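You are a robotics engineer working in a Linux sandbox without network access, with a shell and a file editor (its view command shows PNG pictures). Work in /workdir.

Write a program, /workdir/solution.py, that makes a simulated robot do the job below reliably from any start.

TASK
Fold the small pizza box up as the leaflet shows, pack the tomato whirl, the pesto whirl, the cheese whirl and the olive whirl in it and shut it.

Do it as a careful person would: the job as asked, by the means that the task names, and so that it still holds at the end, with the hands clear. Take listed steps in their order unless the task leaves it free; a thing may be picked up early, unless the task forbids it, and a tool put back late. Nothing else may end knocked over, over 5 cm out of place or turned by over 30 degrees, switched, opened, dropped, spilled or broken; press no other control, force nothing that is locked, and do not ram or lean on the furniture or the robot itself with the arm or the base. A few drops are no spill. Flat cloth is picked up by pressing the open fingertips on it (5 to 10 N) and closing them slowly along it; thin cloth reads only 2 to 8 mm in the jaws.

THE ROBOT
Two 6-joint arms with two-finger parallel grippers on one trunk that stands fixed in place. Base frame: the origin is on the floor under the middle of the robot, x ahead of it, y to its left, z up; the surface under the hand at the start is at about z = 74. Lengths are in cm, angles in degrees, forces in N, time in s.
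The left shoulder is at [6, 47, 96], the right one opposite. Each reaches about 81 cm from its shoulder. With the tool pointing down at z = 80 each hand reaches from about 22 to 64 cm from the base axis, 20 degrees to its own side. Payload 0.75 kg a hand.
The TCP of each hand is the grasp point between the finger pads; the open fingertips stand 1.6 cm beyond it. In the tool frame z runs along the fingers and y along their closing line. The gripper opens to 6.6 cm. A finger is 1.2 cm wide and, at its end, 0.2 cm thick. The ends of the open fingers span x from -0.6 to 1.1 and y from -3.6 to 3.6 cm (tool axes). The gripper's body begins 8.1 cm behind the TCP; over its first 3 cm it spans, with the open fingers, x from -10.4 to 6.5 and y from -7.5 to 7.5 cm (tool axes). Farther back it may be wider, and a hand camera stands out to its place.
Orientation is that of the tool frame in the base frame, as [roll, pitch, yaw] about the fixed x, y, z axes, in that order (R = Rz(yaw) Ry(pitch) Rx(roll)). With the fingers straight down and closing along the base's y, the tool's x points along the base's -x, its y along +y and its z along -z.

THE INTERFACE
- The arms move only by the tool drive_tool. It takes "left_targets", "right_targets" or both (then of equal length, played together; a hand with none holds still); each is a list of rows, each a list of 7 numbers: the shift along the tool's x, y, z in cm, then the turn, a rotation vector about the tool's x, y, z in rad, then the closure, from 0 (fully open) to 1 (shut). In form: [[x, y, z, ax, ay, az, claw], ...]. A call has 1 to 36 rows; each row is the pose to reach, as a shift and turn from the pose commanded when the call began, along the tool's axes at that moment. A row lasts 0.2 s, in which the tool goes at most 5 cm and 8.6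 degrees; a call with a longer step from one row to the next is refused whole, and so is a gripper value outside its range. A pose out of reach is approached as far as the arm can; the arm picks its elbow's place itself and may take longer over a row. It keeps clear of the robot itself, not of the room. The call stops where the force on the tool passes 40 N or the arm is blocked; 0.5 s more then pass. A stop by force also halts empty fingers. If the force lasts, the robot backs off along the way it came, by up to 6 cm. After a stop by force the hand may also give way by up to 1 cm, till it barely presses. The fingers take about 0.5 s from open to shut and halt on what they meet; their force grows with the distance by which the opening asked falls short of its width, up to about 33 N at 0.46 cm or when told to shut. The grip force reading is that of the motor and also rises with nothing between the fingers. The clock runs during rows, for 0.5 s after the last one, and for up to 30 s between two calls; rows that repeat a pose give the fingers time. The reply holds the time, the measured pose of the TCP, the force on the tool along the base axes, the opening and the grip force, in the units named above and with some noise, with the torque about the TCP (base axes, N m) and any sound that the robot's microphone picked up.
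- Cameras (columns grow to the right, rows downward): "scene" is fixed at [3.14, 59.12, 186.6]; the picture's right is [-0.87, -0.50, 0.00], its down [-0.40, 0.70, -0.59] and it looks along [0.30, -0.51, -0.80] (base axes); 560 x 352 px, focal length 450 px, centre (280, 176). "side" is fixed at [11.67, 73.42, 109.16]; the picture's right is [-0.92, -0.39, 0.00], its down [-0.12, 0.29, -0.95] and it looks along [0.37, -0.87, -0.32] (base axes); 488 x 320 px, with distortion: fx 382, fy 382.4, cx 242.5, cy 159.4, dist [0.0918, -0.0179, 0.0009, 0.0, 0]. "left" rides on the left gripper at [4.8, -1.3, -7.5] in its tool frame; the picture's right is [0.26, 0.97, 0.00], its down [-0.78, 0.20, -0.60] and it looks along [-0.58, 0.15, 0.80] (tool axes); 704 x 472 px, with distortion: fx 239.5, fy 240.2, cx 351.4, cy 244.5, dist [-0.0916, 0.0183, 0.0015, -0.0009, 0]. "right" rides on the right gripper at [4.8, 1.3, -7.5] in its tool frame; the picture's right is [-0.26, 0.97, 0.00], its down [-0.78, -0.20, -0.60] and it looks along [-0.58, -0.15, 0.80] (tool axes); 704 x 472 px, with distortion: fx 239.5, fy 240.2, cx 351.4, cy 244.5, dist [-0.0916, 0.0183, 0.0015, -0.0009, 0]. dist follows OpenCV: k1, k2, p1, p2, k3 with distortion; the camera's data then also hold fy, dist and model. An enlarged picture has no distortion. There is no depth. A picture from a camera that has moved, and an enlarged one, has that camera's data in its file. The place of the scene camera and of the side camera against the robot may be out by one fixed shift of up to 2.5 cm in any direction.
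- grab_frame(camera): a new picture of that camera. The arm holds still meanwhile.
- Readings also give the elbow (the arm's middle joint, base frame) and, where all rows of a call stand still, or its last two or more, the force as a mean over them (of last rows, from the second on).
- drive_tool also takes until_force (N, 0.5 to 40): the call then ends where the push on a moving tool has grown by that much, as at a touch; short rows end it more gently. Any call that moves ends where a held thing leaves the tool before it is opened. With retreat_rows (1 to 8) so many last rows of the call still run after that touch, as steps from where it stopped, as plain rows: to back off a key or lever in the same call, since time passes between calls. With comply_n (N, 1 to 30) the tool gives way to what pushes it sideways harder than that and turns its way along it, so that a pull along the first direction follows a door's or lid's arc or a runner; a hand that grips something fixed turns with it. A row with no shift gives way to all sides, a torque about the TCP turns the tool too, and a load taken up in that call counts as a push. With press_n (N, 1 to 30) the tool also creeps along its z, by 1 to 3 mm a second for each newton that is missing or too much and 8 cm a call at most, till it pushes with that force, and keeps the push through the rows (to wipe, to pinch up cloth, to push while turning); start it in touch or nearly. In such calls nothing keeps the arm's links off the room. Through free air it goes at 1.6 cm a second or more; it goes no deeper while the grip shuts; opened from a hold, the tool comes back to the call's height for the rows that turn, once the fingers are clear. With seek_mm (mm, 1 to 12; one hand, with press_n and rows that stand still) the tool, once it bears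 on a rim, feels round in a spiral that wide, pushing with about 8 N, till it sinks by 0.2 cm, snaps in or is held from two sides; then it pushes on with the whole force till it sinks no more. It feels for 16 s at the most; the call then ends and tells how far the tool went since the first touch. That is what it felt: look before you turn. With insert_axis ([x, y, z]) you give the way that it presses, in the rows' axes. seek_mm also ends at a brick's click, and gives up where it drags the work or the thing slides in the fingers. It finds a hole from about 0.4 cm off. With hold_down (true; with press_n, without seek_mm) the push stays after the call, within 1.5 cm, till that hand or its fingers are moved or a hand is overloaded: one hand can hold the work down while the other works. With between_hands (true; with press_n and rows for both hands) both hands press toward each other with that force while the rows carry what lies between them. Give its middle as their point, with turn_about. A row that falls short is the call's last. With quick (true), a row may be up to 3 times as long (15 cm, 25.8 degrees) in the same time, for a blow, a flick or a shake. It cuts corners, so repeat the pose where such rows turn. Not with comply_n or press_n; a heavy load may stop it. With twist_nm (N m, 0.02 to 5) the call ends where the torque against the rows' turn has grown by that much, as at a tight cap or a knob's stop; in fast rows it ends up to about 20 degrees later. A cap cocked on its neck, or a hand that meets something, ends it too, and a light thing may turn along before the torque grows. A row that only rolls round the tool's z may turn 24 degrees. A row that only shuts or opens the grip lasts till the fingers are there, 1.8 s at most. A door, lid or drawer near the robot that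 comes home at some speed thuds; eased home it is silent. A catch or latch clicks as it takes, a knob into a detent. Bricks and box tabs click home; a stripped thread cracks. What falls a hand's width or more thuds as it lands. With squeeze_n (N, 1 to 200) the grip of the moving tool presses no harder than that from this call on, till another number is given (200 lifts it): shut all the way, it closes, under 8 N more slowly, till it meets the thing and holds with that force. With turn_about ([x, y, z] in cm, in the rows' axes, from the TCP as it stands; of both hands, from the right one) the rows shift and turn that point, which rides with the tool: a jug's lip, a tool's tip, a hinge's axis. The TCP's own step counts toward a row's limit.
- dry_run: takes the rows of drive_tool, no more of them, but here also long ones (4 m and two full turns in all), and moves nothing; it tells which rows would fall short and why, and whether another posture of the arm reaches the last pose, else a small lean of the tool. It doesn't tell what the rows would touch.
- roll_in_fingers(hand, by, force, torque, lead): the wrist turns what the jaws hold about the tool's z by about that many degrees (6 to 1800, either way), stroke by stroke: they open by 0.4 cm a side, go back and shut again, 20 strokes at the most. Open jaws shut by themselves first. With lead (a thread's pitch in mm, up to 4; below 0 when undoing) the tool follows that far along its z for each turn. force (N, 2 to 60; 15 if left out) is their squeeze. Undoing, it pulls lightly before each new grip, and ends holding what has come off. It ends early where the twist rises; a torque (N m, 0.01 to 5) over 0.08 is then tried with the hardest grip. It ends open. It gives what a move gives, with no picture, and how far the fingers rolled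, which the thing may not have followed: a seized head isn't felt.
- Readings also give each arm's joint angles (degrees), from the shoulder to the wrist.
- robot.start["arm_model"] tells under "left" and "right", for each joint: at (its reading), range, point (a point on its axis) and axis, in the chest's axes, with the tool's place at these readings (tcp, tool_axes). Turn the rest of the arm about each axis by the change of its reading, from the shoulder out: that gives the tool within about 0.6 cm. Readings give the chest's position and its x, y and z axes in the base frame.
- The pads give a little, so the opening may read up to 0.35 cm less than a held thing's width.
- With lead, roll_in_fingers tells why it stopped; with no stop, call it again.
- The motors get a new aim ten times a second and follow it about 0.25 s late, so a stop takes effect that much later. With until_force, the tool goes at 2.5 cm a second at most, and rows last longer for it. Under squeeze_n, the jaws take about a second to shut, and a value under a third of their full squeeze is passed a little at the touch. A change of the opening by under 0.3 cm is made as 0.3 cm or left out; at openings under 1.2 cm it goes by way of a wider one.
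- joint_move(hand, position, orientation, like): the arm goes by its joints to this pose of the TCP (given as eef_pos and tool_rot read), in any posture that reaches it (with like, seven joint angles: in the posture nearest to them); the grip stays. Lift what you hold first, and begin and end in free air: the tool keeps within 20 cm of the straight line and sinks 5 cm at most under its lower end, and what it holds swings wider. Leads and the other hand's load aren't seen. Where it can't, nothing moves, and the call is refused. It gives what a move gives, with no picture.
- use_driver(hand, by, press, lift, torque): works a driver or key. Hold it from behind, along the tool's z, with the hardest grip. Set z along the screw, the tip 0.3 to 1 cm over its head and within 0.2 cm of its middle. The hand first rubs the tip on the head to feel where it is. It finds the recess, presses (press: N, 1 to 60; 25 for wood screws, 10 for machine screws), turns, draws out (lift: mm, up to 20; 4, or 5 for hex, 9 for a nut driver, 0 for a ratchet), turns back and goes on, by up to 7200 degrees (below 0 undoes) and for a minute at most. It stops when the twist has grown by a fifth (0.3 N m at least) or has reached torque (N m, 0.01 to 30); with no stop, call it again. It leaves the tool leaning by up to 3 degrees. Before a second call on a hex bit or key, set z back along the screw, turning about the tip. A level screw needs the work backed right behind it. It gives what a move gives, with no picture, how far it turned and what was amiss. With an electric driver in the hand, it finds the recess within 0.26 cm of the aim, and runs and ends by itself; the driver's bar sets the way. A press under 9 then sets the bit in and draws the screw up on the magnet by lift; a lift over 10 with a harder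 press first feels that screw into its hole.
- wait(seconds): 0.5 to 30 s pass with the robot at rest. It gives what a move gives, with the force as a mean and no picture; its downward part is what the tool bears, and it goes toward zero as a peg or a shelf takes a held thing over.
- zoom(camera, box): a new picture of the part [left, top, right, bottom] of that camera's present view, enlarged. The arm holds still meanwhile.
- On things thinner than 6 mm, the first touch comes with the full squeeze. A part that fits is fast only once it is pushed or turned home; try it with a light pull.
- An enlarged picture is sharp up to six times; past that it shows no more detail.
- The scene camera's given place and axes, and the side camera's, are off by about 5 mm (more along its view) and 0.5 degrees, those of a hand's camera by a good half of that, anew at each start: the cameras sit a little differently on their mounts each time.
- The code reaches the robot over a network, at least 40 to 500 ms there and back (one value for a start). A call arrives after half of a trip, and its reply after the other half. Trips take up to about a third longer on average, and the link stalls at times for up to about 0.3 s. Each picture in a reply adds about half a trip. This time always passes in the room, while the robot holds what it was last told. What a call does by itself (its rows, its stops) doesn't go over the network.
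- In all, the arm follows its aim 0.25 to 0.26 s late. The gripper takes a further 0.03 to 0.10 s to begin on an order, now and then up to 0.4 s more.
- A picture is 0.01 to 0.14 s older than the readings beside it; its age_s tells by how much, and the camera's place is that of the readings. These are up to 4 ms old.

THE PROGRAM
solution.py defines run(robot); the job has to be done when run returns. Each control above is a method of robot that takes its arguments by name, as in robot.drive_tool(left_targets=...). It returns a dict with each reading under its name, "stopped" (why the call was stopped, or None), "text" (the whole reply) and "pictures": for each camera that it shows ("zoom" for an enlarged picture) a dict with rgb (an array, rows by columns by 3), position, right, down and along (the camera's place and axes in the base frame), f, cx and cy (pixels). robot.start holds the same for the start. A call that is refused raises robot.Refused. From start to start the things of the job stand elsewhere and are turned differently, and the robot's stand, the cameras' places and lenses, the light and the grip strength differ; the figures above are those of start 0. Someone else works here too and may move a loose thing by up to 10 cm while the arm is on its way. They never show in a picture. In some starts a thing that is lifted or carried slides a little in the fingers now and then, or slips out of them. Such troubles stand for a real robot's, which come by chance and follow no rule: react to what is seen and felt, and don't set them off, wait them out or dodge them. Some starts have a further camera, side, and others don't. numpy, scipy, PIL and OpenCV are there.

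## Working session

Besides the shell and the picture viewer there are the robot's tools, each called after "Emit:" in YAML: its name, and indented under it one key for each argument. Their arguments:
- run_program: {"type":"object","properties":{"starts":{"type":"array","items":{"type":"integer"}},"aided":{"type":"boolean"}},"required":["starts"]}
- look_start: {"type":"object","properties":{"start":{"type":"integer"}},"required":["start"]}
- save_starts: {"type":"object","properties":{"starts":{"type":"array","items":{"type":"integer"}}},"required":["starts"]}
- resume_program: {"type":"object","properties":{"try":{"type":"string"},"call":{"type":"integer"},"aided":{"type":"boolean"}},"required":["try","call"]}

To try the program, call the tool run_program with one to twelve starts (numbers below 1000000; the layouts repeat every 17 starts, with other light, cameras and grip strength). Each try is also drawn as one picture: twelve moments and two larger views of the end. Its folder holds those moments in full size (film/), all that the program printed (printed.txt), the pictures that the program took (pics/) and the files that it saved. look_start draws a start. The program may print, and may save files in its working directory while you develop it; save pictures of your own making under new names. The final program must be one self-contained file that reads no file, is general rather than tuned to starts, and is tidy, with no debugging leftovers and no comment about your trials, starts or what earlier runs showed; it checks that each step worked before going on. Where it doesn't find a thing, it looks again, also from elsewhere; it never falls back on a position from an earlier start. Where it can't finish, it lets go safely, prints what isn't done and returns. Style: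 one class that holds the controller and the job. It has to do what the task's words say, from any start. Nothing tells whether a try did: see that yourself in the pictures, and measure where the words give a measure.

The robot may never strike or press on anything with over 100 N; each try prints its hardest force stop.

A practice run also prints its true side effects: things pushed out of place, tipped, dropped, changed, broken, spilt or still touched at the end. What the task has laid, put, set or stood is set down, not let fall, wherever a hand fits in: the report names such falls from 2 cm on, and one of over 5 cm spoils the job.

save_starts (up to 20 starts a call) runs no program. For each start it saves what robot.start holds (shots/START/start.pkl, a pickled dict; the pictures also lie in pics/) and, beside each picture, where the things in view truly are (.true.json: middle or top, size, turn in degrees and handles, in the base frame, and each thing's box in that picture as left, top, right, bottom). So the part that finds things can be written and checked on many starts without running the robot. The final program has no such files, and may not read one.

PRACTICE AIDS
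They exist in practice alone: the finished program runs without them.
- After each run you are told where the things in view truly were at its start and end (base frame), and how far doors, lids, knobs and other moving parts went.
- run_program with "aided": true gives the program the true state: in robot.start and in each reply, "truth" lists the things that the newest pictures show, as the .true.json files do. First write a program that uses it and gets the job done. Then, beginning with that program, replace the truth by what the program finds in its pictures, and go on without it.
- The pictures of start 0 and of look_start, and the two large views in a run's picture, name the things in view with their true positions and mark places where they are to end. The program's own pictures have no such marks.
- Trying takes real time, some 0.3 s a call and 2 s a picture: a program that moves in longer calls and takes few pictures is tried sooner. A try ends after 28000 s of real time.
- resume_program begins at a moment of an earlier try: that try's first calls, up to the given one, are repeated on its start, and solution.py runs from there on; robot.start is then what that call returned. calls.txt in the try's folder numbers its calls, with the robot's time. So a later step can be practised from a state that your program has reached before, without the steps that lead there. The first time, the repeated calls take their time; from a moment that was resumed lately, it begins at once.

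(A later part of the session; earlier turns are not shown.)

Emit:
run_program:
  starts: [200,201,202,203,204,205,206,207,208,209,210,211]

```text
start 200: the program ran to its end; ended at 1340 s after 740 calls; force stops 1, the hardest at 40 N; side effects: none; picture: runs/101_start200/film.png
truly, at the start (base frame, cm): small pizza box middle [33.2, 10.9, 74.1], turned -160.0 degrees; tomato whirl middle [32.8, -33.2, 75.5], turned -116.0 degrees; small pizza box inside top [33.2, 10.8, 74.3], turned -160.0 degrees; pesto whirl middle [28.9, -40.9, 75.5], turned -46.0 degrees; cheese whirl middle [40.5, -37.0, 75.5], turned 24.0 degrees; olive whirl middle [36.6, -44.7, 75.5], turned 94.0 degrees; small pizza box right back ear middle [26.9, -3.2, 74.1], turned to 0.0 degrees (shut 90.0, open 0.0); small pizza box back wall middle [37.0, 0.4, 74.1], turned to -0.0 degrees (shut 90.0, open 0.0); small pizza box right lid wing middle [31.5, -13.3, 74.1], turned to 0.0 degrees (shut 90.0, open 0.0); small pizza box right side middle [23.1, 7.3, 74.1], turned to 0.0 degrees (shut 90.0, open 0.0); small pizza box lid middle [40.6, -9.7, 74.1], turned to 0.0 degrees (shut 90.0, open 0.0); small pizza box left back ear middle [47.0, 4.0, 74.1], turned to 0.0 degrees (shut 90.0, open 0.0); small baking tray middle [34.7, -38.9, 74.5], turned -116.0 degrees; small pizza box left lid wing middle [49.8, -6.8, 74.1], turned to 0.0 degrees (shut 90.0, open 0.0); small pizza box lid flap middle [44.0, -19.3, 74.1], turned to 0.0 degrees (shut 90.0, open 0.0); small pizza box left side middle [43.3, 14.5, 74.1], turned to -0.0 degrees (shut 90.0, open 0.0)
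truly, at the end (base frame, cm): small pizza box middle [35.7, 6.6, 74.1], turned -179.0 degrees; tomato whirl middle [33.3, 4.6, 75.4], turned -82.0 degrees; small pizza box inside top [35.7, 6.5, 74.3], turned -179.0 degrees; pesto whirl middle [40.4, 4.5, 75.4], turned -45.0 degrees; cheese whirl middle [33.8, 11.1, 75.4], turned 26.0 degrees; olive whirl middle [40.5, 11.3, 75.4], turned 90.0 degrees; small baking tray middle [34.7, -39.0, 74.5], turned -116.0 degrees; small pizza box wall top middle [35.5, 15.0, 79.3], turned to 86.4 degrees (shut 90.0, open 0.0); small pizza box front wall middle [35.5, 15.3, 76.7], turned to 89.5 degrees (shut 90.0, open 0.0); small pizza box inner wall middle [35.5, 14.7, 76.8], turned to 93.8 degrees (shut 90.0, open 0.0); small pizza box right front ear middle [30.3, 14.9, 76.7], turned to 89.6 degrees (shut 90.0, open 0.0); small pizza box left front ear middle [40.7, 15.1, 76.7], turned to 89.6 degrees (shut 90.0, open 0.0); small pizza box lid flap middle [35.5, 14.2, 76.5], turned to 83.9 degrees (shut 90.0, open 0.0); small pizza box back wall middle [35.9, -2.1, 76.7], turned to 87.7 degrees (shut 90.0, open 0.0); small pizza box right back ear middle [30.6, -1.8, 76.7], turned to 89.5 degrees (shut 90.0, open 0.0); small pizza box left back ear middle [41.2, -1.6, 76.7], turned to 89.5 degrees (shut 90.0, open 0.0)
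truly, parts that move: small pizza box right back ear turns from 90 (shut) to 0 (open) degrees: 0 at the start, -11.6 to 172 on the way, 89.5 at the end; small pizza box back wall turns from 90 (shut) to 0 (open) degrees: -0 at the start, -0.6 to 90.5 on the way, 87.7 at the end; small pizza box right lid wing turns from 90 (shut) to 0 (open) degrees: 0 at the start, 0 to 166.1 on the way, 88.7 at the end; small pizza box right side turns from 90 (shut) to 0 (open) degrees: 0 at the start, 0 to 140.9 on the way, 89.6 at the end; small pizza box lid turns from 90 (shut) to 0 (open) degrees: 0 at the start, -0.1 to 94.7 on the way, 94.7 at the end; small pizza box left back ear turns from 90 (shut) to 0 (open) degrees: 0 at the start, -9.8 to 172 on the way, 89.5 at the end; small pizza box left lid wing turns from 90 (shut) to 0 (open) degrees: 0 at the start, 0 to 172 on the way, 90.8 at the end; small pizza box lid flap turns from 90 (shut) to 0 (open) degrees: 0 at the start, 0 to 114.2 on the way, 83.9 at the end
The box is packed and shut.

start 201: the program ran to its end; ended at 1577 s after 861 calls; force stops 1, the hardest at 40 N; side effects: none; picture: runs/101_start201/film.png
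truly, at the start (base frame, cm): small pizza box middle [33.1, 11.2, 74.1], turned 161.0 degrees; tomato whirl middle [28.0, -39.0, 75.5], turned -93.0 degrees; small pizza box inside top [33.1, 11.1, 74.3], turned 161.0 degrees; pesto whirl middle [27.6, -47.5, 75.5], turned -23.0 degrees; cheese whirl middle [36.6, -39.4, 75.5], turned 47.0 degrees; olive whirl middle [36.2, -48.0, 75.5], turned 117.0 degrees; small pizza box lid middle [26.0, -9.5, 74.1], turned to 0.0 degrees (shut 90.0, open 0.0); small pizza box back wall middle [29.5, 0.6, 74.1], turned to -0.0 degrees (shut 90.0, open 0.0); small pizza box left lid wing middle [35.0, -12.9, 74.1], turned to 0.0 degrees (shut 90.0, open 0.0); small pizza box left back ear middle [39.6, -2.8, 74.1], turned to 0.0 degrees (shut 90.0, open 0.0); small pizza box right lid wing middle [16.7, -6.6, 74.1], turned to 0.0 degrees (shut 90.0, open 0.0); small pizza box right back ear middle [19.4, 4.2, 74.1], turned to 0.0 degrees (shut 90.0, open 0.0); small baking tray middle [32.1, -43.5, 74.5], turned -93.0 degrees; small pizza box lid flap middle [22.7, -19.2, 74.1], turned to 0.0 degrees (shut 90.0, open 0.0); small pizza box left side middle [43.3, 7.8, 74.1], turned to -0.0 degrees (shut 90.0, open 0.0); small pizza box right side middle [23.0, 14.7, 74.1], turned to -0.0 degrees (shut 90.0, open 0.0)
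truly, at the end (base frame, cm): small pizza box middle [34.7, 5.7, 74.1], turned -180.0 degrees; tomato whirl middle [32.8, 3.1, 75.4], turned -97.0 degrees; small pizza box inside top [34.7, 5.5, 74.3], turned -180.0 degrees; pesto whirl middle [38.9, 3.1, 75.4], turned -22.0 degrees; cheese whirl middle [32.7, 9.5, 75.4], turned 50.0 degrees; olive whirl middle [39.6, 9.6, 75.4], turned 118.0 degrees; small pizza box wall top middle [34.6, 14.1, 79.3], turned to 86.4 degrees (shut 90.0, open 0.0); small baking tray middle [32.0, -43.4, 74.5], turned -93.0 degrees; small pizza box front wall middle [34.6, 14.4, 76.7], turned to 89.4 degrees (shut 90.0, open 0.0); small pizza box inner wall middle [34.6, 13.7, 76.8], turned to 92.7 degrees (shut 90.0, open 0.0); small pizza box right front ear middle [29.4, 14.0, 76.7], turned to 89.6 degrees (shut 90.0, open 0.0); small pizza box left front ear middle [39.9, 14.1, 76.7], turned to 89.6 degrees (shut 90.0, open 0.0); small pizza box lid flap middle [34.6, 13.2, 76.5], turned to 85.9 degrees (shut 90.0, open 0.0); small pizza box back wall middle [34.7, -3.0, 76.7], turned to 88.3 degrees (shut 90.0, open 0.0); small pizza box right back ear middle [29.4, -2.6, 76.7], turned to 90.1 degrees (shut 90.0, open 0.0); small pizza box left back ear middle [40.0, -2.6, 76.7], turned to 90.1 degrees (shut 90.0, open 0.0)
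truly, parts that move: small pizza box lid turns from 90 (shut) to 0 (open) degrees: 0 at the start, -1 to 94 on the way, 94 at the end; small pizza box back wall turns from 90 (shut) to 0 (open) degrees: -0 at the start, -1.4 to 90.6 on the way, 88.3 at the end; small pizza box left lid wing turns from 90 (shut) to 0 (open) degrees: 0 at the start, 0 to 170.8 on the way, 89.8 at the end; small pizza box left back ear turns from 90 (shut) to 0 (open) degrees: 0 at the start, -5.3 to 172 on the way, 90.1 at the end; small pizza box right lid wing turns from 90 (shut) to 0 (open) degrees: 0 at the start, 0 to 172 on the way, 90.7 at the end; small pizza box right back ear turns from 90 (shut) to 0 (open) degrees: 0 at the start, -8.1 to 172 on the way, 90.1 at the end; small pizza box lid flap turns from 90 (shut) to 0 (open) degrees: 0 at the start, 0 to 121.3 on the way, 85.9 at the end; small pizza box left side turns from 90 (shut) to 0 (open) degrees: -0 at the start, -0 to 137.6 on the way, 89.6 at the end
The box is packed and shut.

start 202: the program ran to its end; ended at 1529 s after 768 calls; force stops 2, the hardest at 43 N; side effects: none; picture: runs/101_start202/film.png
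truly, at the start (base frame, cm): small pizza box middle [31.0, 19.3, 74.1], turned -108.0 degrees; tomato whirl middle [56.8, -17.4, 75.5], turned -50.0 degrees; small pizza box inside top [31.1, 19.2, 74.3], turned -108.0 degrees; pesto whirl middle [62.4, -23.9, 75.5], turned 20.0 degrees; cheese whirl middle [63.4, -11.8, 75.5], turned 90.0 degrees; olive whirl middle [68.9, -18.4, 75.5], turned 160.0 degrees; small pizza box right side middle [27.7, 9.1, 74.1], turned to -0.0 degrees (shut 90.0, open 0.0); small pizza box right back ear middle [38.3, 5.7, 74.1], turned to 0.0 degrees (shut 90.0, open 0.0); small pizza box back wall middle [41.7, 15.8, 74.1], turned to -0.0 degrees (shut 90.0, open 0.0); small pizza box right lid wing middle [49.2, 3.2, 74.1], turned to 0.0 degrees (shut 90.0, open 0.0); small pizza box right front ear middle [17.0, 12.6, 74.1], turned to -0.0 degrees (shut 90.0, open 0.0); small pizza box lid middle [51.9, 12.6, 74.1], turned to 0.0 degrees (shut 90.0, open 0.0); small pizza box front wall middle [20.3, 22.7, 74.1], turned to -0.0 degrees (shut 90.0, open 0.0); small pizza box left side middle [34.3, 29.5, 74.1], turned to -0.0 degrees (shut 90.0, open 0.0); small pizza box left back ear middle [44.9, 26.0, 74.1], turned to 0.0 degrees (shut 90.0, open 0.0); small baking tray middle [62.9, -17.9, 74.5], turned -50.0 degrees
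truly, at the end (base frame, cm): small pizza box middle [35.0, 6.6, 74.1], turned -179.0 degrees; tomato whirl middle [33.1, 4.2, 75.4], turned -50.0 degrees; small pizza box inside top [35.0, 6.4, 74.3], turned -179.0 degrees; pesto whirl middle [39.3, 4.2, 75.4], turned 14.0 degrees; cheese whirl middle [33.4, 9.8, 75.4], turned 88.0 degrees; olive whirl middle [39.2, 11.0, 75.4], turned 168.0 degrees; small pizza box wall top middle [34.8, 14.9, 79.3], turned to 85.3 degrees (shut 90.0, open 0.0); small pizza box front wall middle [34.8, 15.2, 76.7], turned to 89.5 degrees (shut 90.0, open 0.0); small pizza box inner wall middle [34.8, 14.5, 76.8], turned to 93.8 degrees (shut 90.0, open 0.0); small pizza box right front ear middle [29.6, 14.8, 76.7], turned to 89.6 degrees (shut 90.0, open 0.0); small pizza box left front ear middle [40.0, 15.0, 76.7], turned to 89.6 degrees (shut 90.0, open 0.0); small pizza box lid flap middle [34.8, 14.1, 76.5], turned to 86.8 degrees (shut 90.0, open 0.0); small pizza box back wall middle [35.2, -2.1, 76.7], turned to 89.1 degrees (shut 90.0, open 0.0); small pizza box right back ear middle [29.9, -1.8, 76.7], turned to 92.5 degrees (shut 90.0, open 0.0); small pizza box lid middle [35.0, 6.0, 78.9], turned to 93.2 degrees (shut 90.0, open 0.0); small pizza box left back ear middle [40.5, -1.5, 76.7], turned to 92.6 degrees (shut 90.0, open 0.0)
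truly, parts that move: small pizza box right side turns from 90 (shut) to 0 (open) degrees: -0 at the start, -0 to 140.5 on the way, 89.6 at the end; small pizza box right back ear turns from 90 (shut) to 0 (open) degrees: 0 at the start, -11.7 to 172 on the way, 92.5 at the end; small pizza box back wall turns from 90 (shut) to 0 (open) degrees: -0 at the start, -1.1 to 90.6 on the way, 89.1 at the end; small pizza box right lid wing turns from 90 (shut) to 0 (open) degrees: 0 at the start, 0 to 163.9 on the way, 88 at the end; small pizza box right front ear turns from 90 (shut) to 0 (open) degrees: -0 at the start, -11.7 to 149.1 on the way, 89.6 at the end; small pizza box lid turns from 90 (shut) to 0 (open) degrees: 0 at the start, -2.9 to 93.2 on the way, 93.2 at the end; small pizza box front wall turns from 90 (shut) to 0 (open) degrees: -0 at the start, -0.1 to 90.5 on the way, 89.5 at the end; small pizza box left side turns from 90 (shut) to 0 (open) degrees: -0 at the start, -0 to 137.7 on the way, 89.6 at the end
The box is packed and shut.

start 203: the program ran to its end; ended at 1539 s after 754 calls; force stops 0; side effects: none; picture: runs/101_start203/film.png
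truly, at the start (base frame, cm): small pizza box middle [35.6, 9.7, 74.1], turned 173.0 degrees; tomato whirl middle [31.8, -39.0, 75.5], turned -69.0 degrees; small pizza box inside top [35.6, 9.5, 74.3], turned 173.0 degrees; pesto whirl middle [34.8, -47.0, 75.5], turned 1.0 degrees; cheese whirl middle [39.8, -35.9, 75.5], turned 71.0 degrees; olive whirl middle [42.9, -44.0, 75.5], turned 141.0 degrees; small pizza box back wall middle [34.2, -1.5, 74.1], turned to -0.0 degrees (shut 90.0, open 0.0); small pizza box right back ear middle [23.6, -0.1, 74.1], turned to 0.0 degrees (shut 90.0, open 0.0); small pizza box lid middle [32.8, -12.1, 74.1], turned to 0.0 degrees (shut 90.0, open 0.0); small pizza box right lid wing middle [23.2, -11.2, 74.1], turned to 0.0 degrees (shut 90.0, open 0.0); small pizza box right side middle [24.9, 11.0, 74.1], turned to -0.0 degrees (shut 90.0, open 0.0); small pizza box left back ear middle [44.8, -2.8, 74.1], turned to 0.0 degrees (shut 90.0, open 0.0); small pizza box left lid wing middle [42.4, -13.6, 74.1], turned to 0.0 degrees (shut 90.0, open 0.0); small pizza box left side middle [46.2, 8.3, 74.1], turned to -0.0 degrees (shut 90.0, open 0.0); small pizza box lid flap middle [31.6, -22.2, 74.1], turned to 0.0 degrees (shut 90.0, open 0.0); small pizza box front wall middle [37.0, 20.8, 74.1], turned to -0.0 degrees (shut 90.0, open 0.0)
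truly, at the end (base frame, cm): small pizza box middle [34.7, 6.3, 74.1], turned 180.0 degrees; tomato whirl middle [32.7, 4.0, 75.4], turned -73.0 degrees; small pizza box inside top [34.7, 6.1, 74.3], turned 180.0 degrees; pesto whirl middle [39.1, 4.1, 75.4], turned 20.0 degrees; cheese whirl middle [32.8, 10.3, 75.4], turned 61.0 degrees; olive whirl middle [39.0, 10.5, 75.4], turned 136.0 degrees; small pizza box wall top middle [34.7, 14.6, 79.3], turned to 86.6 degrees (shut 90.0, open 0.0); small baking tray middle [37.3, -41.5, 74.5], turned -69.0 degrees; small pizza box front wall middle [34.7, 15.0, 76.7], turned to 89.4 degrees (shut 90.0, open 0.0); small pizza box inner wall middle [34.7, 14.3, 76.8], turned to 92.6 degrees (shut 90.0, open 0.0); small pizza box right front ear middle [29.5, 14.6, 76.7], turned to 89.6 degrees (shut 90.0, open 0.0); small pizza box left front ear middle [39.9, 14.6, 76.7], turned to 89.6 degrees (shut 90.0, open 0.0); small pizza box lid flap middle [34.7, 13.8, 76.5], turned to 86.3 degrees (shut 90.0, open 0.0); small pizza box back wall middle [34.7, -2.4, 76.7], turned to 88.6 degrees (shut 90.0, open 0.0); small pizza box right back ear middle [29.4, -2.0, 76.7], turned to 89.7 degrees (shut 90.0, open 0.0); small pizza box left back ear middle [40.0, -2.1, 76.7], turned to 89.7 degrees (shut 90.0, open 0.0)
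truly, parts that move: small pizza box back wall turns from 90 (shut) to 0 (open) degrees: -0 at the start, -0.6 to 90.7 on the way, 88.6 at the end; small pizza box right back ear turns from 90 (shut) to 0 (open) degrees: 0 at the start, -1.9 to 172 on the way, 89.7 at the end; small pizza box lid turns from 90 (shut) to 0 (open) degrees: 0 at the start, -0.3 to 93.6 on the way, 93.6 at the end; small pizza box right lid wing turns from 90 (shut) to 0 (open) degrees: 0 at the start, 0 to 168.1 on the way, 88.5 at the end; small pizza box right side turns from 90 (shut) to 0 (open) degrees: -0 at the start, -0 to 135.7 on the way, 89.6 at the end; small pizza box left back ear turns from 90 (shut) to 0 (open) degrees: 0 at the start, -16.7 to 172 on the way, 89.7 at the end; small pizza box left lid wing turns from 90 (shut) to 0 (open) degrees: 0 at the start, 0 to 170.4 on the way, 94.8 at the end; small pizza box left side turns from 90 (shut) to 0 (open) degrees: -0 at the start, -0 to 142.6 on the way, 89.6 at the end
The box is packed and shut.

start 204: the program ran to its end; ended at 1512 s after 870 calls; force stops 1, the hardest at 40 N; side effects: none; picture: runs/101_start204/film.png
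truly, at the start (base frame, cm): small pizza box middle [33.2, 11.5, 74.1], turned -151.0 degrees; tomato whirl middle [46.4, -33.0, 75.5], turned -70.0 degrees; small pizza box inside top [33.3, 11.3, 74.3], turned -151.0 degrees; pesto whirl middle [49.4, -41.1, 75.5], turned 0.0 degrees; cheese whirl middle [54.5, -30.1, 75.5], turned 70.0 degrees; olive whirl middle [57.4, -38.1, 75.5], turned 140.0 degrees; small pizza box right lid wing middle [35.6, -12.7, 74.1], turned to 0.0 degrees (shut 90.0, open 0.0); small pizza box right back ear middle [29.3, -3.5, 74.1], turned to 0.0 degrees (shut 90.0, open 0.0); small baking tray middle [51.9, -35.6, 74.5], turned -70.0 degrees; small pizza box right side middle [23.8, 6.3, 74.1], turned to -0.0 degrees (shut 90.0, open 0.0); small pizza box lid flap middle [48.9, -16.6, 74.1], turned to 0.0 degrees (shut 90.0, open 0.0); small pizza box back wall middle [38.7, 1.7, 74.1], turned to -0.0 degrees (shut 90.0, open 0.0); small pizza box lid middle [43.9, -7.6, 74.1], turned to 0.0 degrees (shut 90.0, open 0.0); small pizza box right front ear middle [18.3, 16.1, 74.1], turned to -0.0 degrees (shut 90.0, open 0.0); small pizza box left back ear middle [48.0, 7.0, 74.1], turned to 0.0 degrees (shut 90.0, open 0.0); small pizza box front wall middle [27.7, 21.3, 74.1], turned to -0.0 degrees (shut 90.0, open 0.0)
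truly, at the end (base frame, cm): small pizza box middle [35.1, 6.2, 74.1], turned -180.0 degrees; tomato whirl middle [33.0, 3.7, 75.4], turned -74.0 degrees; small pizza box inside top [35.1, 6.0, 74.3], turned -180.0 degrees; pesto whirl middle [39.5, 3.9, 75.4], turned -9.0 degrees; cheese whirl middle [33.2, 10.5, 75.4], turned 64.0 degrees; olive whirl middle [40.0, 10.1, 75.4], turned 167.0 degrees; small pizza box wall top middle [35.1, 14.5, 79.3], turned to 84.8 degrees (shut 90.0, open 0.0); small pizza box front wall middle [35.1, 14.9, 76.7], turned to 89.5 degrees (shut 90.0, open 0.0); small pizza box inner wall middle [35.1, 14.2, 76.8], turned to 94.3 degrees (shut 90.0, open 0.0); small pizza box left front ear middle [40.3, 14.6, 76.7], turned to 89.6 degrees (shut 90.0, open 0.0); small pizza box lid flap middle [35.1, 13.7, 76.5], turned to 86.0 degrees (shut 90.0, open 0.0); small baking tray middle [51.7, -35.7, 74.5], turned -69.0 degrees; small pizza box back wall middle [35.1, -2.5, 76.7], turned to 88.3 degrees (shut 90.0, open 0.0); small pizza box right back ear middle [29.8, -2.2, 76.7], turned to 89.8 degrees (shut 90.0, open 0.0); small pizza box left back ear middle [40.4, -2.1, 76.7], turned to 89.8 degrees (shut 90.0, open 0.0); small pizza box lid middle [35.1, 5.5, 78.9], turned to 93.9 degrees (shut 90.0, open 0.0)
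truly, parts that move: small pizza box right lid wing turns from 90 (shut) to 0 (open) degrees: 0 at the start, 0 to 172 on the way, 89.5 at the end; small pizza box right back ear turns from 90 (shut) to 0 (open) degrees: 0 at the start, -6.6 to 172 on the way, 89.8 at the end; small pizza box right side turns from 90 (shut) to 0 (open) degrees: -0 at the start, -0 to 138.9 on the way, 89.6 at the end; small pizza box lid flap turns from 90 (shut) to 0 (open) degrees: 0 at the start, 0 to 125 on the way, 86 at the end; small pizza box back wall turns from 90 (shut) to 0 (open) degrees: -0 at the start, -0.3 to 90.7 on the way, 88.3 at the end; small pizza box lid turns from 90 (shut) to 0 (open) degrees: 0 at the start, -0.9 to 93.9 on the way, 93.9 at the end; small pizza box right front ear turns from 90 (shut) to 0 (open) degrees: -0 at the start, -6.6 to 148.6 on the way, 89.6 at the end; small pizza box left back ear turns from 90 (shut) to 0 (open) degrees: 0 at the start, -16 to 172 on the way, 89.8 at the end
The box is packed and shut.

start 205: the program ran to its end; ended at 1431 s after 742 calls; force stops 1, the hardest at 40 N; side effects: none; picture: runs/101_start205/film.png
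truly, at the start (base frame, cm): small pizza box middle [41.1, 13.0, 74.1], turned 175.0 degrees; tomato whirl middle [48.4, -27.9, 75.5], turned -99.0 degrees; small pizza box inside top [41.0, 12.9, 74.3], turned 175.0 degrees; pesto whirl middle [47.1, -36.4, 75.5], turned -29.0 degrees; cheese whirl middle [56.9, -29.2, 75.5], turned 41.0 degrees; olive whirl middle [55.6, -37.7, 75.5], turned 111.0 degrees; small pizza box lid flap middle [38.5, -19.0, 74.1], turned to 0.0 degrees (shut 90.0, open 0.0); small baking tray middle [52.0, -32.8, 74.5], turned -99.0 degrees; small pizza box right back ear middle [29.5, 2.7, 74.1], turned to 0.0 degrees (shut 90.0, open 0.0); small pizza box lid middle [39.3, -8.8, 74.1], turned to 0.0 degrees (shut 90.0, open 0.0); small pizza box right lid wing middle [29.6, -8.4, 74.1], turned to 0.0 degrees (shut 90.0, open 0.0); small pizza box back wall middle [40.2, 1.9, 74.1], turned to -0.0 degrees (shut 90.0, open 0.0); small pizza box left lid wing middle [49.0, -9.9, 74.1], turned to 0.0 degrees (shut 90.0, open 0.0); small pizza box right side middle [30.4, 13.9, 74.1], turned to -0.0 degrees (shut 90.0, open 0.0); small pizza box left back ear middle [50.8, 1.1, 74.1], turned to 0.0 degrees (shut 90.0, open 0.0); small pizza box right front ear middle [31.3, 25.1, 74.1], turned to -0.0 degrees (shut 90.0, open 0.0)
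truly, at the end (base frame, cm): small pizza box middle [37.1, 9.5, 74.1], turned 179.0 degrees; tomato whirl middle [34.8, 7.4, 75.4], turned -91.0 degrees; small pizza box inside top [37.1, 9.3, 74.3], turned 179.0 degrees; pesto whirl middle [41.7, 6.8, 75.4], turned -33.0 degrees; cheese whirl middle [35.5, 12.9, 75.4], turned 36.0 degrees; olive whirl middle [41.6, 13.3, 75.4], turned 116.0 degrees; small pizza box wall top middle [37.3, 17.8, 79.3], turned to 84.7 degrees (shut 90.0, open 0.0); small pizza box front wall middle [37.3, 18.2, 76.7], turned to 89.5 degrees (shut 90.0, open 0.0); small pizza box right front ear middle [32.0, 17.9, 76.7], turned to 89.6 degrees (shut 90.0, open 0.0); small pizza box inner wall middle [37.3, 17.4, 76.8], turned to 94.5 degrees (shut 90.0, open 0.0); small pizza box lid flap middle [37.2, 17.0, 76.5], turned to 85.9 degrees (shut 90.0, open 0.0); small pizza box left front ear middle [42.5, 17.7, 76.7], turned to 89.6 degrees (shut 90.0, open 0.0); small pizza box lid middle [37.1, 8.8, 78.9], turned to 94.0 degrees (shut 90.0, open 0.0); small baking tray middle [52.3, -32.9, 74.5], turned -98.0 degrees; small pizza box right side middle [29.0, 9.6, 76.7], turned to 89.8 degrees (shut 90.0, open 0.0); small pizza box right lid wing middle [29.4, 9.2, 76.9], turned to 88.9 degrees (shut 90.0, open 0.0)
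truly, parts that move: small pizza box lid flap turns from 90 (shut) to 0 (open) degrees: 0 at the start, 0 to 126.4 on the way, 85.9 at the end; small pizza box right back ear turns from 90 (shut) to 0 (open) degrees: 0 at the start, -15.1 to 172 on the way, 94.9 at the end; small pizza box lid turns from 90 (shut) to 0 (open) degrees: 0 at the start, -1 to 94 on the way, 94 at the end; small pizza box right lid wing turns from 90 (shut) to 0 (open) degrees: 0 at the start, 0 to 172 on the way, 88.9 at the end; small pizza box back wall turns from 90 (shut) to 0 (open) degrees: -0 at the start, -0.6 to 90.6 on the way, 88.3 at the end; small pizza box left lid wing turns from 90 (shut) to 0 (open) degrees: 0 at the start, 0 to 172 on the way, 92.7 at the end; small pizza box right side turns from 90 (shut) to 0 (open) degrees: -0 at the start, -0 to 142.2 on the way, 89.8 at the end; small pizza box left back ear turns from 90 (shut) to 0 (open) degrees: 0 at the start, -8.5 to 172 on the way, 92.8 at the end
The box is packed and shut.

start 206: the program ran to its end; ended at 1522 s after 731 calls; force stops 2, the hardest at 40 N; side effects: none; picture: runs/101_start206/film.png
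truly, at the start (base frame, cm): small pizza box middle [53.0, 21.6, 74.1], turned 158.0 degrees; tomato whirl middle [44.3, -30.4, 75.5], turned -121.0 degrees; small pizza box inside top [52.9, 21.5, 74.3], turned 158.0 degrees; pesto whirl middle [39.8, -37.8, 75.5], turned -51.0 degrees; cheese whirl middle [51.6, -34.8, 75.5], turned 19.0 degrees; olive whirl middle [47.2, -42.2, 75.5], turned 89.0 degrees; small baking tray middle [45.7, -36.3, 74.5], turned -121.0 degrees; small pizza box right lid wing middle [35.5, 4.8, 74.1], turned to 0.0 degrees (shut 90.0, open 0.0); small pizza box lid flap middle [40.7, -8.1, 74.1], turned to 0.0 degrees (shut 90.0, open 0.0); small pizza box lid middle [44.6, 1.4, 74.1], turned to 0.0 degrees (shut 90.0, open 0.0); small pizza box right back ear middle [38.8, 15.4, 74.1], turned to 0.0 degrees (shut 90.0, open 0.0); small pizza box back wall middle [48.7, 11.3, 74.1], turned to -0.0 degrees (shut 90.0, open 0.0); small pizza box left lid wing middle [53.4, -2.6, 74.1], turned to 0.0 degrees (shut 90.0, open 0.0); small pizza box right side middle [43.1, 25.7, 74.1], turned to -0.0 degrees (shut 90.0, open 0.0); small pizza box left back ear middle [58.6, 7.2, 74.1], turned to 0.0 degrees (shut 90.0, open 0.0)
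truly, at the end (base frame, cm): small pizza box middle [38.7, 9.0, 74.1], turned -180.0 degrees; tomato whirl middle [36.8, 6.4, 75.4], turned -85.0 degrees; small pizza box inside top [38.7, 8.8, 74.3], turned -180.0 degrees; pesto whirl middle [43.1, 6.6, 75.4], turned -52.0 degrees; cheese whirl middle [36.9, 12.6, 75.4], turned 18.0 degrees; olive whirl middle [43.3, 13.0, 75.4], turned 81.0 degrees; small pizza box wall top middle [38.7, 17.3, 79.3], turned to 85.7 degrees (shut 90.0, open 0.0); small pizza box right front ear middle [33.5, 17.3, 76.7], turned to 89.6 degrees (shut 90.0, open 0.0); small pizza box front wall middle [38.7, 17.7, 76.7], turned to 89.5 degrees (shut 90.0, open 0.0); small pizza box inner wall middle [38.7, 17.0, 76.8], turned to 94.4 degrees (shut 90.0, open 0.0); small pizza box lid flap middle [38.7, 16.6, 76.5], turned to 84.9 degrees (shut 90.0, open 0.0); small pizza box left front ear middle [43.9, 17.3, 76.7], turned to 89.6 degrees (shut 90.0, open 0.0); small baking tray middle [45.9, -36.3, 74.5], turned -121.0 degrees; small pizza box lid middle [38.7, 8.3, 78.9], turned to 93.9 degrees (shut 90.0, open 0.0); small pizza box right side middle [30.5, 9.0, 76.7], turned to 89.6 degrees (shut 90.0, open 0.0); small pizza box right lid wing middle [30.9, 8.6, 76.9], turned to 88.0 degrees (shut 90.0, open 0.0)
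truly, parts that move: small pizza box right lid wing turns from 90 (shut) to 0 (open) degrees: 0 at the start, 0 to 161.5 on the way, 88 at the end; small pizza box lid flap turns from 90 (shut) to 0 (open) degrees: 0 at the start, 0 to 120 on the way, 84.9 at the end; small pizza box lid turns from 90 (shut) to 0 (open) degrees: 0 at the start, -1 to 93.9 on the way, 93.9 at the end; small pizza box right back ear turns from 90 (shut) to 0 (open) degrees: 0 at the start, -11 to 172 on the way, 90.4 at the end; small pizza box back wall turns from 90 (shut) to 0 (open) degrees: -0 at the start, -2.5 to 90.5 on the way, 88.3 at the end; small pizza box left lid wing turns from 90 (shut) to 0 (open) degrees: 0 at the start, 0 to 171.4 on the way, 93.6 at the end; small pizza box right side turns from 90 (shut) to 0 (open) degrees: -0 at the start, -0 to 142.8 on the way, 89.6 at the end; small pizza box left back ear turns from 90 (shut) to 0 (open) degrees: 0 at the start, -7.4 to 172 on the way, 90.4 at the end
The box is packed and shut.

start 207: the program ran to its end; ended at 1667 s after 842 calls; force stops 2, the hardest at 40 N; side effects: none; picture: runs/101_start207/film.png
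truly, at the start (base frame, cm): small pizza box middle [38.6, 13.1, 74.1], turned -157.0 degrees; tomato whirl middle [44.8, -29.1, 75.5], turned -89.0 degrees; small pizza box inside top [38.6, 12.9, 74.3], turned -157.0 degrees; pesto whirl middle [44.9, -37.7, 75.5], turned -19.0 degrees; cheese whirl middle [53.4, -29.0, 75.5], turned 51.0 degrees; olive whirl middle [53.5, -37.6, 75.5], turned 121.0 degrees; small pizza box right back ear middle [33.0, -1.4, 74.1], turned to 0.0 degrees (shut 90.0, open 0.0); small pizza box right side middle [28.7, 8.9, 74.1], turned to 0.0 degrees (shut 90.0, open 0.0); small pizza box back wall middle [42.9, 2.7, 74.1], turned to -0.0 degrees (shut 90.0, open 0.0); small pizza box right lid wing middle [38.2, -11.2, 74.1], turned to 0.0 degrees (shut 90.0, open 0.0); small pizza box lid middle [47.0, -7.1, 74.1], turned to 0.0 degrees (shut 90.0, open 0.0); small pizza box left back ear middle [52.7, 6.9, 74.1], turned to 0.0 degrees (shut 90.0, open 0.0); small pizza box right front ear middle [24.3, 19.3, 74.1], turned to -0.0 degrees (shut 90.0, open 0.0); small pizza box left side middle [48.4, 17.2, 74.1], turned to -0.0 degrees (shut 90.0, open 0.0); small pizza box front wall middle [34.2, 23.4, 74.1], turned to -0.0 degrees (shut 90.0, open 0.0); small pizza box wall top middle [33.1, 26.1, 74.1], turned to -0.0 degrees (shut 90.0, open 0.0)
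truly, at the end (base frame, cm): small pizza box middle [33.8, 8.2, 74.1], turned -180.0 degrees; tomato whirl middle [31.8, 5.7, 75.4], turned -87.0 degrees; small pizza box inside top [33.8, 8.1, 74.3], turned -180.0 degrees; pesto whirl middle [38.1, 5.6, 75.4], turned -21.0 degrees; cheese whirl middle [31.8, 11.8, 75.4], turned 45.0 degrees; olive whirl middle [38.1, 12.2, 75.4], turned 125.0 degrees; small pizza box wall top middle [33.7, 16.6, 79.3], turned to 85.3 degrees (shut 90.0, open 0.0); small pizza box front wall middle [33.7, 16.9, 76.7], turned to 89.5 degrees (shut 90.0, open 0.0); small pizza box inner wall middle [33.7, 16.2, 76.8], turned to 93.9 degrees (shut 90.0, open 0.0); small pizza box left front ear middle [38.9, 16.6, 76.7], turned to 89.6 degrees (shut 90.0, open 0.0); small pizza box right front ear middle [28.5, 16.5, 76.7], turned to 89.6 degrees (shut 90.0, open 0.0); small pizza box lid flap middle [33.7, 15.8, 76.5], turned to 86.0 degrees (shut 90.0, open 0.0); small baking tray middle [49.2, -33.4, 74.5], turned -89.0 degrees; small pizza box lid middle [33.8, 7.6, 78.9], turned to 93.9 degrees (shut 90.0, open 0.0); small pizza box left side middle [41.9, 8.3, 76.7], turned to 89.7 degrees (shut 90.0, open 0.0); small pizza box left lid wing middle [41.4, 7.9, 76.9], turned to 92.0 degrees (shut 90.0, open 0.0)
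truly, parts that move: small pizza box right back ear turns from 90 (shut) to 0 (open) degrees: 0 at the start, -8.3 to 172 on the way, 92.5 at the end; small pizza box right side turns from 90 (shut) to 0 (open) degrees: 0 at the start, 0 to 139.2 on the way, 89.7 at the end; small pizza box back wall turns from 90 (shut) to 0 (open) degrees: -0 at the start, -0.6 to 90.6 on the way, 88.4 at the end; small pizza box right lid wing turns from 90 (shut) to 0 (open) degrees: 0 at the start, 0 to 172 on the way, 89.2 at the end; small pizza box lid turns from 90 (shut) to 0 (open) degrees: 0 at the start, -1.1 to 93.9 on the way, 93.9 at the end; small pizza box left back ear turns from 90 (shut) to 0 (open) degrees: 0 at the start, -11.8 to 172 on the way, 92.6 at the end; small pizza box right front ear turns from 90 (shut) to 0 (open) degrees: -0 at the start, -8.3 to 148.8 on the way, 89.6 at the end; small pizza box left side turns from 90 (shut) to 0 (open) degrees: -0 at the start, -0 to 139.2 on the way, 89.7 at the end
The box is packed and shut.

start 208: the program ran to its end; ended at 1429 s after 768 calls; force stops 0; side effects: none; picture: runs/101_start208/film.png
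truly, at the start (base frame, cm): small pizza box middle [46.3, 12.1, 74.1], turned -178.0 degrees; tomato whirl middle [33.9, -38.1, 75.5], turned -92.0 degrees; small pizza box inside top [46.3, 12.0, 74.3], turned -178.0 degrees; pesto whirl middle [33.6, -46.7, 75.5], turned -22.0 degrees; cheese whirl middle [42.5, -38.4, 75.5], turned 48.0 degrees; olive whirl middle [42.2, -47.0, 75.5], turned 118.0 degrees; small pizza box right back ear middle [35.9, 0.6, 74.1], turned to 0.0 degrees (shut 90.0, open 0.0); small pizza box right lid wing middle [37.3, -10.4, 74.1], turned to 0.0 degrees (shut 90.0, open 0.0); small pizza box right side middle [35.6, 11.8, 74.1], turned to -0.0 degrees (shut 90.0, open 0.0); small pizza box back wall middle [46.6, 0.9, 74.1], turned to -0.0 degrees (shut 90.0, open 0.0); small pizza box lid middle [47.0, -9.8, 74.1], turned to 0.0 degrees (shut 90.0, open 0.0); small baking tray middle [38.1, -42.5, 74.5], turned -92.0 degrees; small pizza box lid flap middle [47.3, -20.0, 74.1], turned to 0.0 degrees (shut 90.0, open 0.0); small pizza box right front ear middle [35.2, 23.0, 74.1], turned to -0.0 degrees (shut 90.0, open 0.0); small pizza box left lid wing middle [56.6, -9.8, 74.1], turned to 0.0 degrees (shut 90.0, open 0.0); small pizza box left back ear middle [57.3, 1.3, 74.1], turned to 0.0 degrees (shut 90.0, open 0.0)
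truly, at the end (base frame, cm): small pizza box middle [33.9, 6.5, 74.1], turned -179.0 degrees; tomato whirl middle [31.7, 4.2, 75.4], turned -94.0 degrees; small pizza box inside top [33.9, 6.3, 74.3], turned -179.0 degrees; pesto whirl middle [38.2, 4.0, 75.4], turned -26.0 degrees; cheese whirl middle [31.9, 10.2, 75.4], turned 51.0 degrees; olive whirl middle [38.2, 10.5, 75.4], turned 119.0 degrees; small pizza box wall top middle [33.8, 14.8, 79.3], turned to 85.0 degrees (shut 90.0, open 0.0); small pizza box front wall middle [33.8, 15.1, 76.7], turned to 89.5 degrees (shut 90.0, open 0.0); small baking tray middle [38.1, -42.5, 74.5], turned -92.0 degrees; small pizza box inner wall middle [33.8, 14.4, 76.8], turned to 94.2 degrees (shut 90.0, open 0.0); small pizza box right front ear middle [28.6, 14.7, 76.7], turned to 89.6 degrees (shut 90.0, open 0.0); small pizza box left front ear middle [39.0, 14.9, 76.7], turned to 89.6 degrees (shut 90.0, open 0.0); small pizza box lid flap middle [33.8, 14.0, 76.5], turned to 85.8 degrees (shut 90.0, open 0.0); small pizza box back wall middle [34.0, -2.3, 76.7], turned to 88.2 degrees (shut 90.0, open 0.0); small pizza box right back ear middle [28.7, -1.7, 76.7], turned to 93.7 degrees (shut 90.0, open 0.0); small pizza box lid middle [33.9, 5.8, 78.9], turned to 94.0 degrees (shut 90.0, open 0.0)
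truly, parts that move: small pizza box right back ear turns from 90 (shut) to 0 (open) degrees: 0 at the start, -8.3 to 172 on the way, 93.7 at the end; small pizza box right lid wing turns from 90 (shut) to 0 (open) degrees: 0 at the start, 0 to 172 on the way, 89 at the end; small pizza box right side turns from 90 (shut) to 0 (open) degrees: -0 at the start, -0 to 139 on the way, 89.7 at the end; small pizza box back wall turns from 90 (shut) to 0 (open) degrees: -0 at the start, -0.5 to 90.6 on the way, 88.2 at the end; small pizza box lid turns from 90 (shut) to 0 (open) degrees: 0 at the start, -0.3 to 94 on the way, 94 at the end; small pizza box lid flap turns from 90 (shut) to 0 (open) degrees: 0 at the start, 0 to 118.6 on the way, 85.8 at the end; small pizza box right front ear turns from 90 (shut) to 0 (open) degrees: -0 at the start, -8.3 to 148.3 on the way, 89.6 at the end; small pizza box left lid wing turns from 90 (shut) to 0 (open) degrees: 0 at the start, 0 to 172 on the way, 90.1 at the end
The box is packed and shut.

start 209: the program ran to its end; ended at 1457 s after 696 calls; force stops 0; side effects: none; picture: runs/101_start209/film.png
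truly, at the start (base frame, cm): small pizza box middle [44.0, 12.7, 74.1], turned 172.0 degrees; tomato whirl middle [37.1, -33.6, 75.5], turned -115.0 degrees; small pizza box inside top [44.0, 12.5, 74.3], turned 172.0 degrees; pesto whirl middle [33.4, -41.4, 75.5], turned -45.0 degrees; cheese whirl middle [44.9, -37.2, 75.5], turned 25.0 degrees; olive whirl middle [41.2, -45.0, 75.5], turned 95.0 degrees; small pizza box right back ear middle [31.9, 3.1, 74.1], turned to 0.0 degrees (shut 90.0, open 0.0); small pizza box right lid wing middle [31.3, -8.0, 74.1], turned to 0.0 degrees (shut 90.0, open 0.0); small pizza box back wall middle [42.4, 1.6, 74.1], turned to -0.0 degrees (shut 90.0, open 0.0); small pizza box lid middle [40.9, -9.0, 74.1], turned to 0.0 degrees (shut 90.0, open 0.0); small baking tray middle [39.2, -39.3, 74.5], turned -115.0 degrees; small pizza box right side middle [33.4, 14.2, 74.1], turned to -0.0 degrees (shut 90.0, open 0.0); small pizza box lid flap middle [39.4, -19.2, 74.1], turned to 0.0 degrees (shut 90.0, open 0.0); small pizza box left lid wing middle [50.4, -10.7, 74.1], turned to 0.0 degrees (shut 90.0, open 0.0); small pizza box left back ear middle [53.0, 0.1, 74.1], turned to 0.0 degrees (shut 90.0, open 0.0); small pizza box right front ear middle [35.1, 25.3, 74.1], turned to -0.0 degrees (shut 90.0, open 0.0)
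truly, at the end (base frame, cm): small pizza box middle [35.4, 6.0, 74.1], turned -180.0 degrees; tomato whirl middle [33.6, 3.7, 75.4], turned -85.0 degrees; small pizza box inside top [35.4, 5.8, 74.3], turned -180.0 degrees; pesto whirl middle [39.7, 3.5, 75.4], turned -46.0 degrees; cheese whirl middle [33.5, 9.7, 75.4], turned 24.0 degrees; olive whirl middle [39.6, 10.0, 75.4], turned 94.0 degrees; small pizza box wall top middle [35.4, 14.4, 79.3], turned to 85.1 degrees (shut 90.0, open 0.0); small baking tray middle [39.1, -39.3, 74.5], turned -115.0 degrees; small pizza box front wall middle [35.4, 14.7, 76.7], turned to 89.5 degrees (shut 90.0, open 0.0); small pizza box inner wall middle [35.4, 14.0, 76.8], turned to 94.1 degrees (shut 90.0, open 0.0); small pizza box right front ear middle [30.2, 14.3, 76.7], turned to 89.6 degrees (shut 90.0, open 0.0); small pizza box left front ear middle [40.6, 14.4, 76.7], turned to 89.6 degrees (shut 90.0, open 0.0); small pizza box lid flap middle [35.4, 13.6, 76.5], turned to 86.1 degrees (shut 90.0, open 0.0); small pizza box back wall middle [35.5, -2.7, 76.7], turned to 88.5 degrees (shut 90.0, open 0.0); small pizza box right back ear middle [30.2, -2.0, 76.7], turned to 95.9 degrees (shut 90.0, open 0.0); small pizza box lid middle [35.4, 5.4, 78.9], turned to 93.8 degrees (shut 90.0, open 0.0)
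truly, parts that move: small pizza box right back ear turns from 90 (shut) to 0 (open) degrees: 0 at the start, -8.7 to 172 on the way, 95.9 at the end; small pizza box right lid wing turns from 90 (shut) to 0 (open) degrees: 0 at the start, 0 to 164.9 on the way, 88.8 at the end; small pizza box back wall turns from 90 (shut) to 0 (open) degrees: -0 at the start, -0.7 to 90.7 on the way, 88.5 at the end; small pizza box lid turns from 90 (shut) to 0 (open) degrees: 0 at the start, -1 to 93.8 on the way, 93.8 at the end; small pizza box right side turns from 90 (shut) to 0 (open) degrees: -0 at the start, -0 to 138.9 on the way, 89.8 at the end; small pizza box lid flap turns from 90 (shut) to 0 (open) degrees: 0 at the start, 0 to 121.4 on the way, 86.1 at the end; small pizza box left lid wing turns from 90 (shut) to 0 (open) degrees: 0 at the start, 0 to 172 on the way, 90.8 at the end; small pizza box left back ear turns from 90 (shut) to 0 (open) degrees: 0 at the start, -20.5 to 172 on the way, 96.3 at the end
The box is packed and shut.

start 210: the program ran to its end; ended at 1932 s after 972 calls; force stops 1, the hardest at 40 N; side effects: none; picture: runs/101_start210/film.png
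truly, at the start (base frame, cm): small pizza box middle [41.1, 9.7, 74.1], turned 151.0 degrees; tomato whirl middle [28.7, -32.3, 75.5], turned -98.0 degrees; small pizza box inside top [41.1, 9.5, 74.3], turned 151.0 degrees; pesto whirl middle [27.5, -40.8, 75.5], turned -28.0 degrees; cheese whirl middle [37.2, -33.5, 75.5], turned 42.0 degrees; olive whirl middle [36.0, -42.0, 75.5], turned 112.0 degrees; small pizza box right back ear middle [26.4, 5.1, 74.1], turned to 0.0 degrees (shut 90.0, open 0.0); small pizza box back wall middle [35.7, -0.1, 74.1], turned to -0.0 degrees (shut 90.0, open 0.0); small pizza box right lid wing middle [21.9, -5.1, 74.1], turned to 0.0 degrees (shut 90.0, open 0.0); small pizza box lid middle [30.5, -9.5, 74.1], turned to 0.0 degrees (shut 90.0, open 0.0); small pizza box right side middle [31.8, 14.9, 74.1], turned to -0.0 degrees (shut 90.0, open 0.0); small pizza box left back ear middle [45.1, -5.3, 74.1], turned to 0.0 degrees (shut 90.0, open 0.0); small pizza box left lid wing middle [38.8, -14.5, 74.1], turned to 0.0 degrees (shut 90.0, open 0.0); small pizza box lid flap middle [25.5, -18.4, 74.1], turned to 0.0 degrees (shut 90.0, open 0.0); small baking tray middle [32.4, -37.2, 74.5], turned -98.0 degrees; small pizza box left side middle [50.5, 4.5, 74.1], turned to -0.0 degrees (shut 90.0, open 0.0)
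truly, at the end (base frame, cm): small pizza box middle [35.4, 6.6, 74.1], turned -179.0 degrees; tomato whirl middle [33.5, 4.0, 75.4], turned -57.0 degrees; small pizza box inside top [35.4, 6.4, 74.3], turned -179.0 degrees; pesto whirl middle [40.5, 4.1, 75.4], turned -29.0 degrees; cheese whirl middle [33.4, 10.6, 75.4], turned 65.0 degrees; olive whirl middle [39.9, 10.9, 75.4], turned 120.0 degrees; small baking tray middle [32.4, -37.2, 74.5], turned -98.0 degrees; small pizza box wall top middle [35.2, 15.0, 79.3], turned to 84.0 degrees (shut 90.0, open 0.0); small pizza box front wall middle [35.2, 15.3, 76.7], turned to 89.5 degrees (shut 90.0, open 0.0); small pizza box inner wall middle [35.3, 14.6, 76.8], turned to 95.1 degrees (shut 90.0, open 0.0); small pizza box right front ear middle [30.0, 14.8, 76.7], turned to 89.6 degrees (shut 90.0, open 0.0); small pizza box left front ear middle [40.5, 15.1, 76.7], turned to 89.6 degrees (shut 90.0, open 0.0); small pizza box lid flap middle [35.3, 14.1, 76.5], turned to 85.4 degrees (shut 90.0, open 0.0); small pizza box back wall middle [35.6, -2.1, 76.7], turned to 87.8 degrees (shut 90.0, open 0.0); small pizza box right back ear middle [30.3, -1.9, 76.7], turned to 89.5 degrees (shut 90.0, open 0.0); small pizza box left back ear middle [40.9, -1.6, 76.7], turned to 89.5 degrees (shut 90.0, open 0.0)
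truly, parts that move: small pizza box right back ear turns from 90 (shut) to 0 (open) degrees: 0 at the start, -7.5 to 172 on the way, 89.5 at the end; small pizza box back wall turns from 90 (shut) to 0 (open) degrees: -0 at the start, -0.8 to 90.6 on the way, 87.8 at the end; small pizza box right lid wing turns from 90 (shut) to 0 (open) degrees: 0 at the start, 0 to 167.5 on the way, 88.5 at the end; small pizza box lid turns from 90 (shut) to 0 (open) degrees: 0 at the start, -0.1 to 94.4 on the way, 94.4 at the end; small pizza box right side turns from 90 (shut) to 0 (open) degrees: -0 at the start, -0 to 138.8 on the way, 89.6 at the end; small pizza box left back ear turns from 90 (shut) to 0 (open) degrees: 0 at the start, -13 to 172 on the way, 89.5 at the end; small pizza box left lid wing turns from 90 (shut) to 0 (open) degrees: 0 at the start, 0 to 172 on the way, 90.5 at the end; small pizza box lid flap turns from 90 (shut) to 0 (open) degrees: 0 at the start, 0 to 121 on the way, 85.4 at the end
The box is packed and shut.

start 211: the program ran to its end; ended at 2220 s after 1044 calls; force stops 1, the hardest at 40 N; side effects: none; picture: runs/101_start211/film.png
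truly, at the start (base frame, cm): small pizza box middle [41.1, 7.8, 74.1], turned -177.0 degrees; tomato whirl middle [35.7, -35.6, 75.5], turned -81.0 degrees; small pizza box inside top [41.1, 7.7, 74.3], turned -177.0 degrees; pesto whirl middle [37.1, -44.1, 75.5], turned -11.0 degrees; cheese whirl middle [44.2, -34.2, 75.5], turned 59.0 degrees; olive whirl middle [45.6, -42.7, 75.5], turned 129.0 degrees; small pizza box right back ear middle [31.0, -3.9, 74.1], turned to 0.0 degrees (shut 90.0, open 0.0); small pizza box right side middle [30.4, 7.3, 74.1], turned to -0.0 degrees (shut 90.0, open 0.0); small pizza box back wall middle [41.7, -3.4, 74.1], turned to -0.0 degrees (shut 90.0, open 0.0); small pizza box right lid wing middle [32.6, -14.9, 74.1], turned to 0.0 degrees (shut 90.0, open 0.0); small baking tray middle [40.7, -39.2, 74.5], turned -81.0 degrees; small pizza box lid middle [42.2, -14.1, 74.1], turned to 0.0 degrees (shut 90.0, open 0.0); small pizza box right front ear middle [29.8, 18.5, 74.1], turned to -0.0 degrees (shut 90.0, open 0.0); small pizza box lid flap middle [42.8, -24.3, 74.1], turned to 0.0 degrees (shut 90.0, open 0.0); small pizza box left back ear middle [52.4, -2.8, 74.1], turned to 0.0 degrees (shut 90.0, open 0.0); small pizza box front wall middle [40.5, 19.0, 74.1], turned to -0.0 degrees (shut 90.0, open 0.0)
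truly, at the end (base frame, cm): small pizza box middle [35.0, 6.1, 74.1], turned -180.0 degrees; tomato whirl middle [32.6, 3.8, 75.4], turned -59.0 degrees; small pizza box inside top [35.0, 6.0, 74.3], turned -180.0 degrees; pesto whirl middle [39.3, 3.4, 75.4], turned -20.0 degrees; cheese whirl middle [32.8, 9.8, 75.4], turned 70.0 degrees; olive whirl middle [39.3, 10.1, 75.4], turned 123.0 degrees; small pizza box wall top middle [34.9, 14.5, 79.3], turned to 85.1 degrees (shut 90.0, open 0.0); small baking tray middle [40.6, -39.1, 74.5], turned -81.0 degrees; small pizza box front wall middle [34.9, 14.8, 76.7], turned to 89.5 degrees (shut 90.0, open 0.0); small pizza box inner wall middle [34.9, 14.1, 76.8], turned to 94.1 degrees (shut 90.0, open 0.0); small pizza box right front ear middle [29.7, 14.4, 76.7], turned to 89.6 degrees (shut 90.0, open 0.0); small pizza box left front ear middle [40.2, 14.5, 76.7], turned to 89.6 degrees (shut 90.0, open 0.0); small pizza box lid flap middle [34.9, 13.7, 76.5], turned to 85.9 degrees (shut 90.0, open 0.0); small pizza box back wall middle [35.0, -2.6, 76.7], turned to 88.3 degrees (shut 90.0, open 0.0); small pizza box right back ear middle [29.7, -2.2, 76.7], turned to 89.5 degrees (shut 90.0, open 0.0); small pizza box left back ear middle [40.3, -2.2, 76.7], turned to 89.5 degrees (shut 90.0, open 0.0)
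truly, parts that move: small pizza box right back ear turns from 90 (shut) to 0 (open) degrees: 0 at the start, -9.3 to 172 on the way, 89.5 at the end; small pizza box right side turns from 90 (shut) to 0 (open) degrees: -0 at the start, -0 to 139.6 on the way, 89.6 at the end; small pizza box back wall turns from 90 (shut) to 0 (open) degrees: -0 at the start, -0.8 to 90.6 on the way, 88.3 at the end; small pizza box right lid wing turns from 90 (shut) to 0 (open) degrees: 0 at the start, 0 to 171.8 on the way, 89.8 at the end; small pizza box lid turns from 90 (shut) to 0 (open) degrees: 0 at the start, -1.1 to 94 on the way, 94 at the end; small pizza box right front ear turns from 90 (shut) to 0 (open) degrees: -0 at the start, -9.3 to 149.4 on the way, 89.6 at the end; small pizza box lid flap turns from 90 (shut) to 0 (open) degrees: 0 at the start, 0 to 125.2 on the way, 85.9 at the end; small pizza box left back ear turns from 90 (shut) to 0 (open) degrees: 0 at the start, -12.6 to 172 on the way, 89.5 at the end
Trying to fold up the sides: the left side doesn't stay up.
The box is packed and shut.
```

```bash
cd /workdir && cp solution.py old/sol_101.py && mkdir -p old/p101 && cp p[0-9]_*.py old/p101/; ls runs/101_start211 runs/101_start211/film; python3 - <<'E'
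import cv2,glob,numpy as np
im=cv2.imread('/workdir/runs/101_start211/film.png'); print(im.shape)
E
```

```text
runs/101_start211:
calls.txt
film
film.png
pics
printed.txt
solution.py

runs/101_start211/film:
00_0s.png
01_47s.png
02_125s.png
03_201s.png
04_318s.png
05_496s.png
06_763s.png
07_948s.png
08_1175s.png
09_1451s.png
10_1984s.png
11_2220s.png
(1000, 1280, 3)
```

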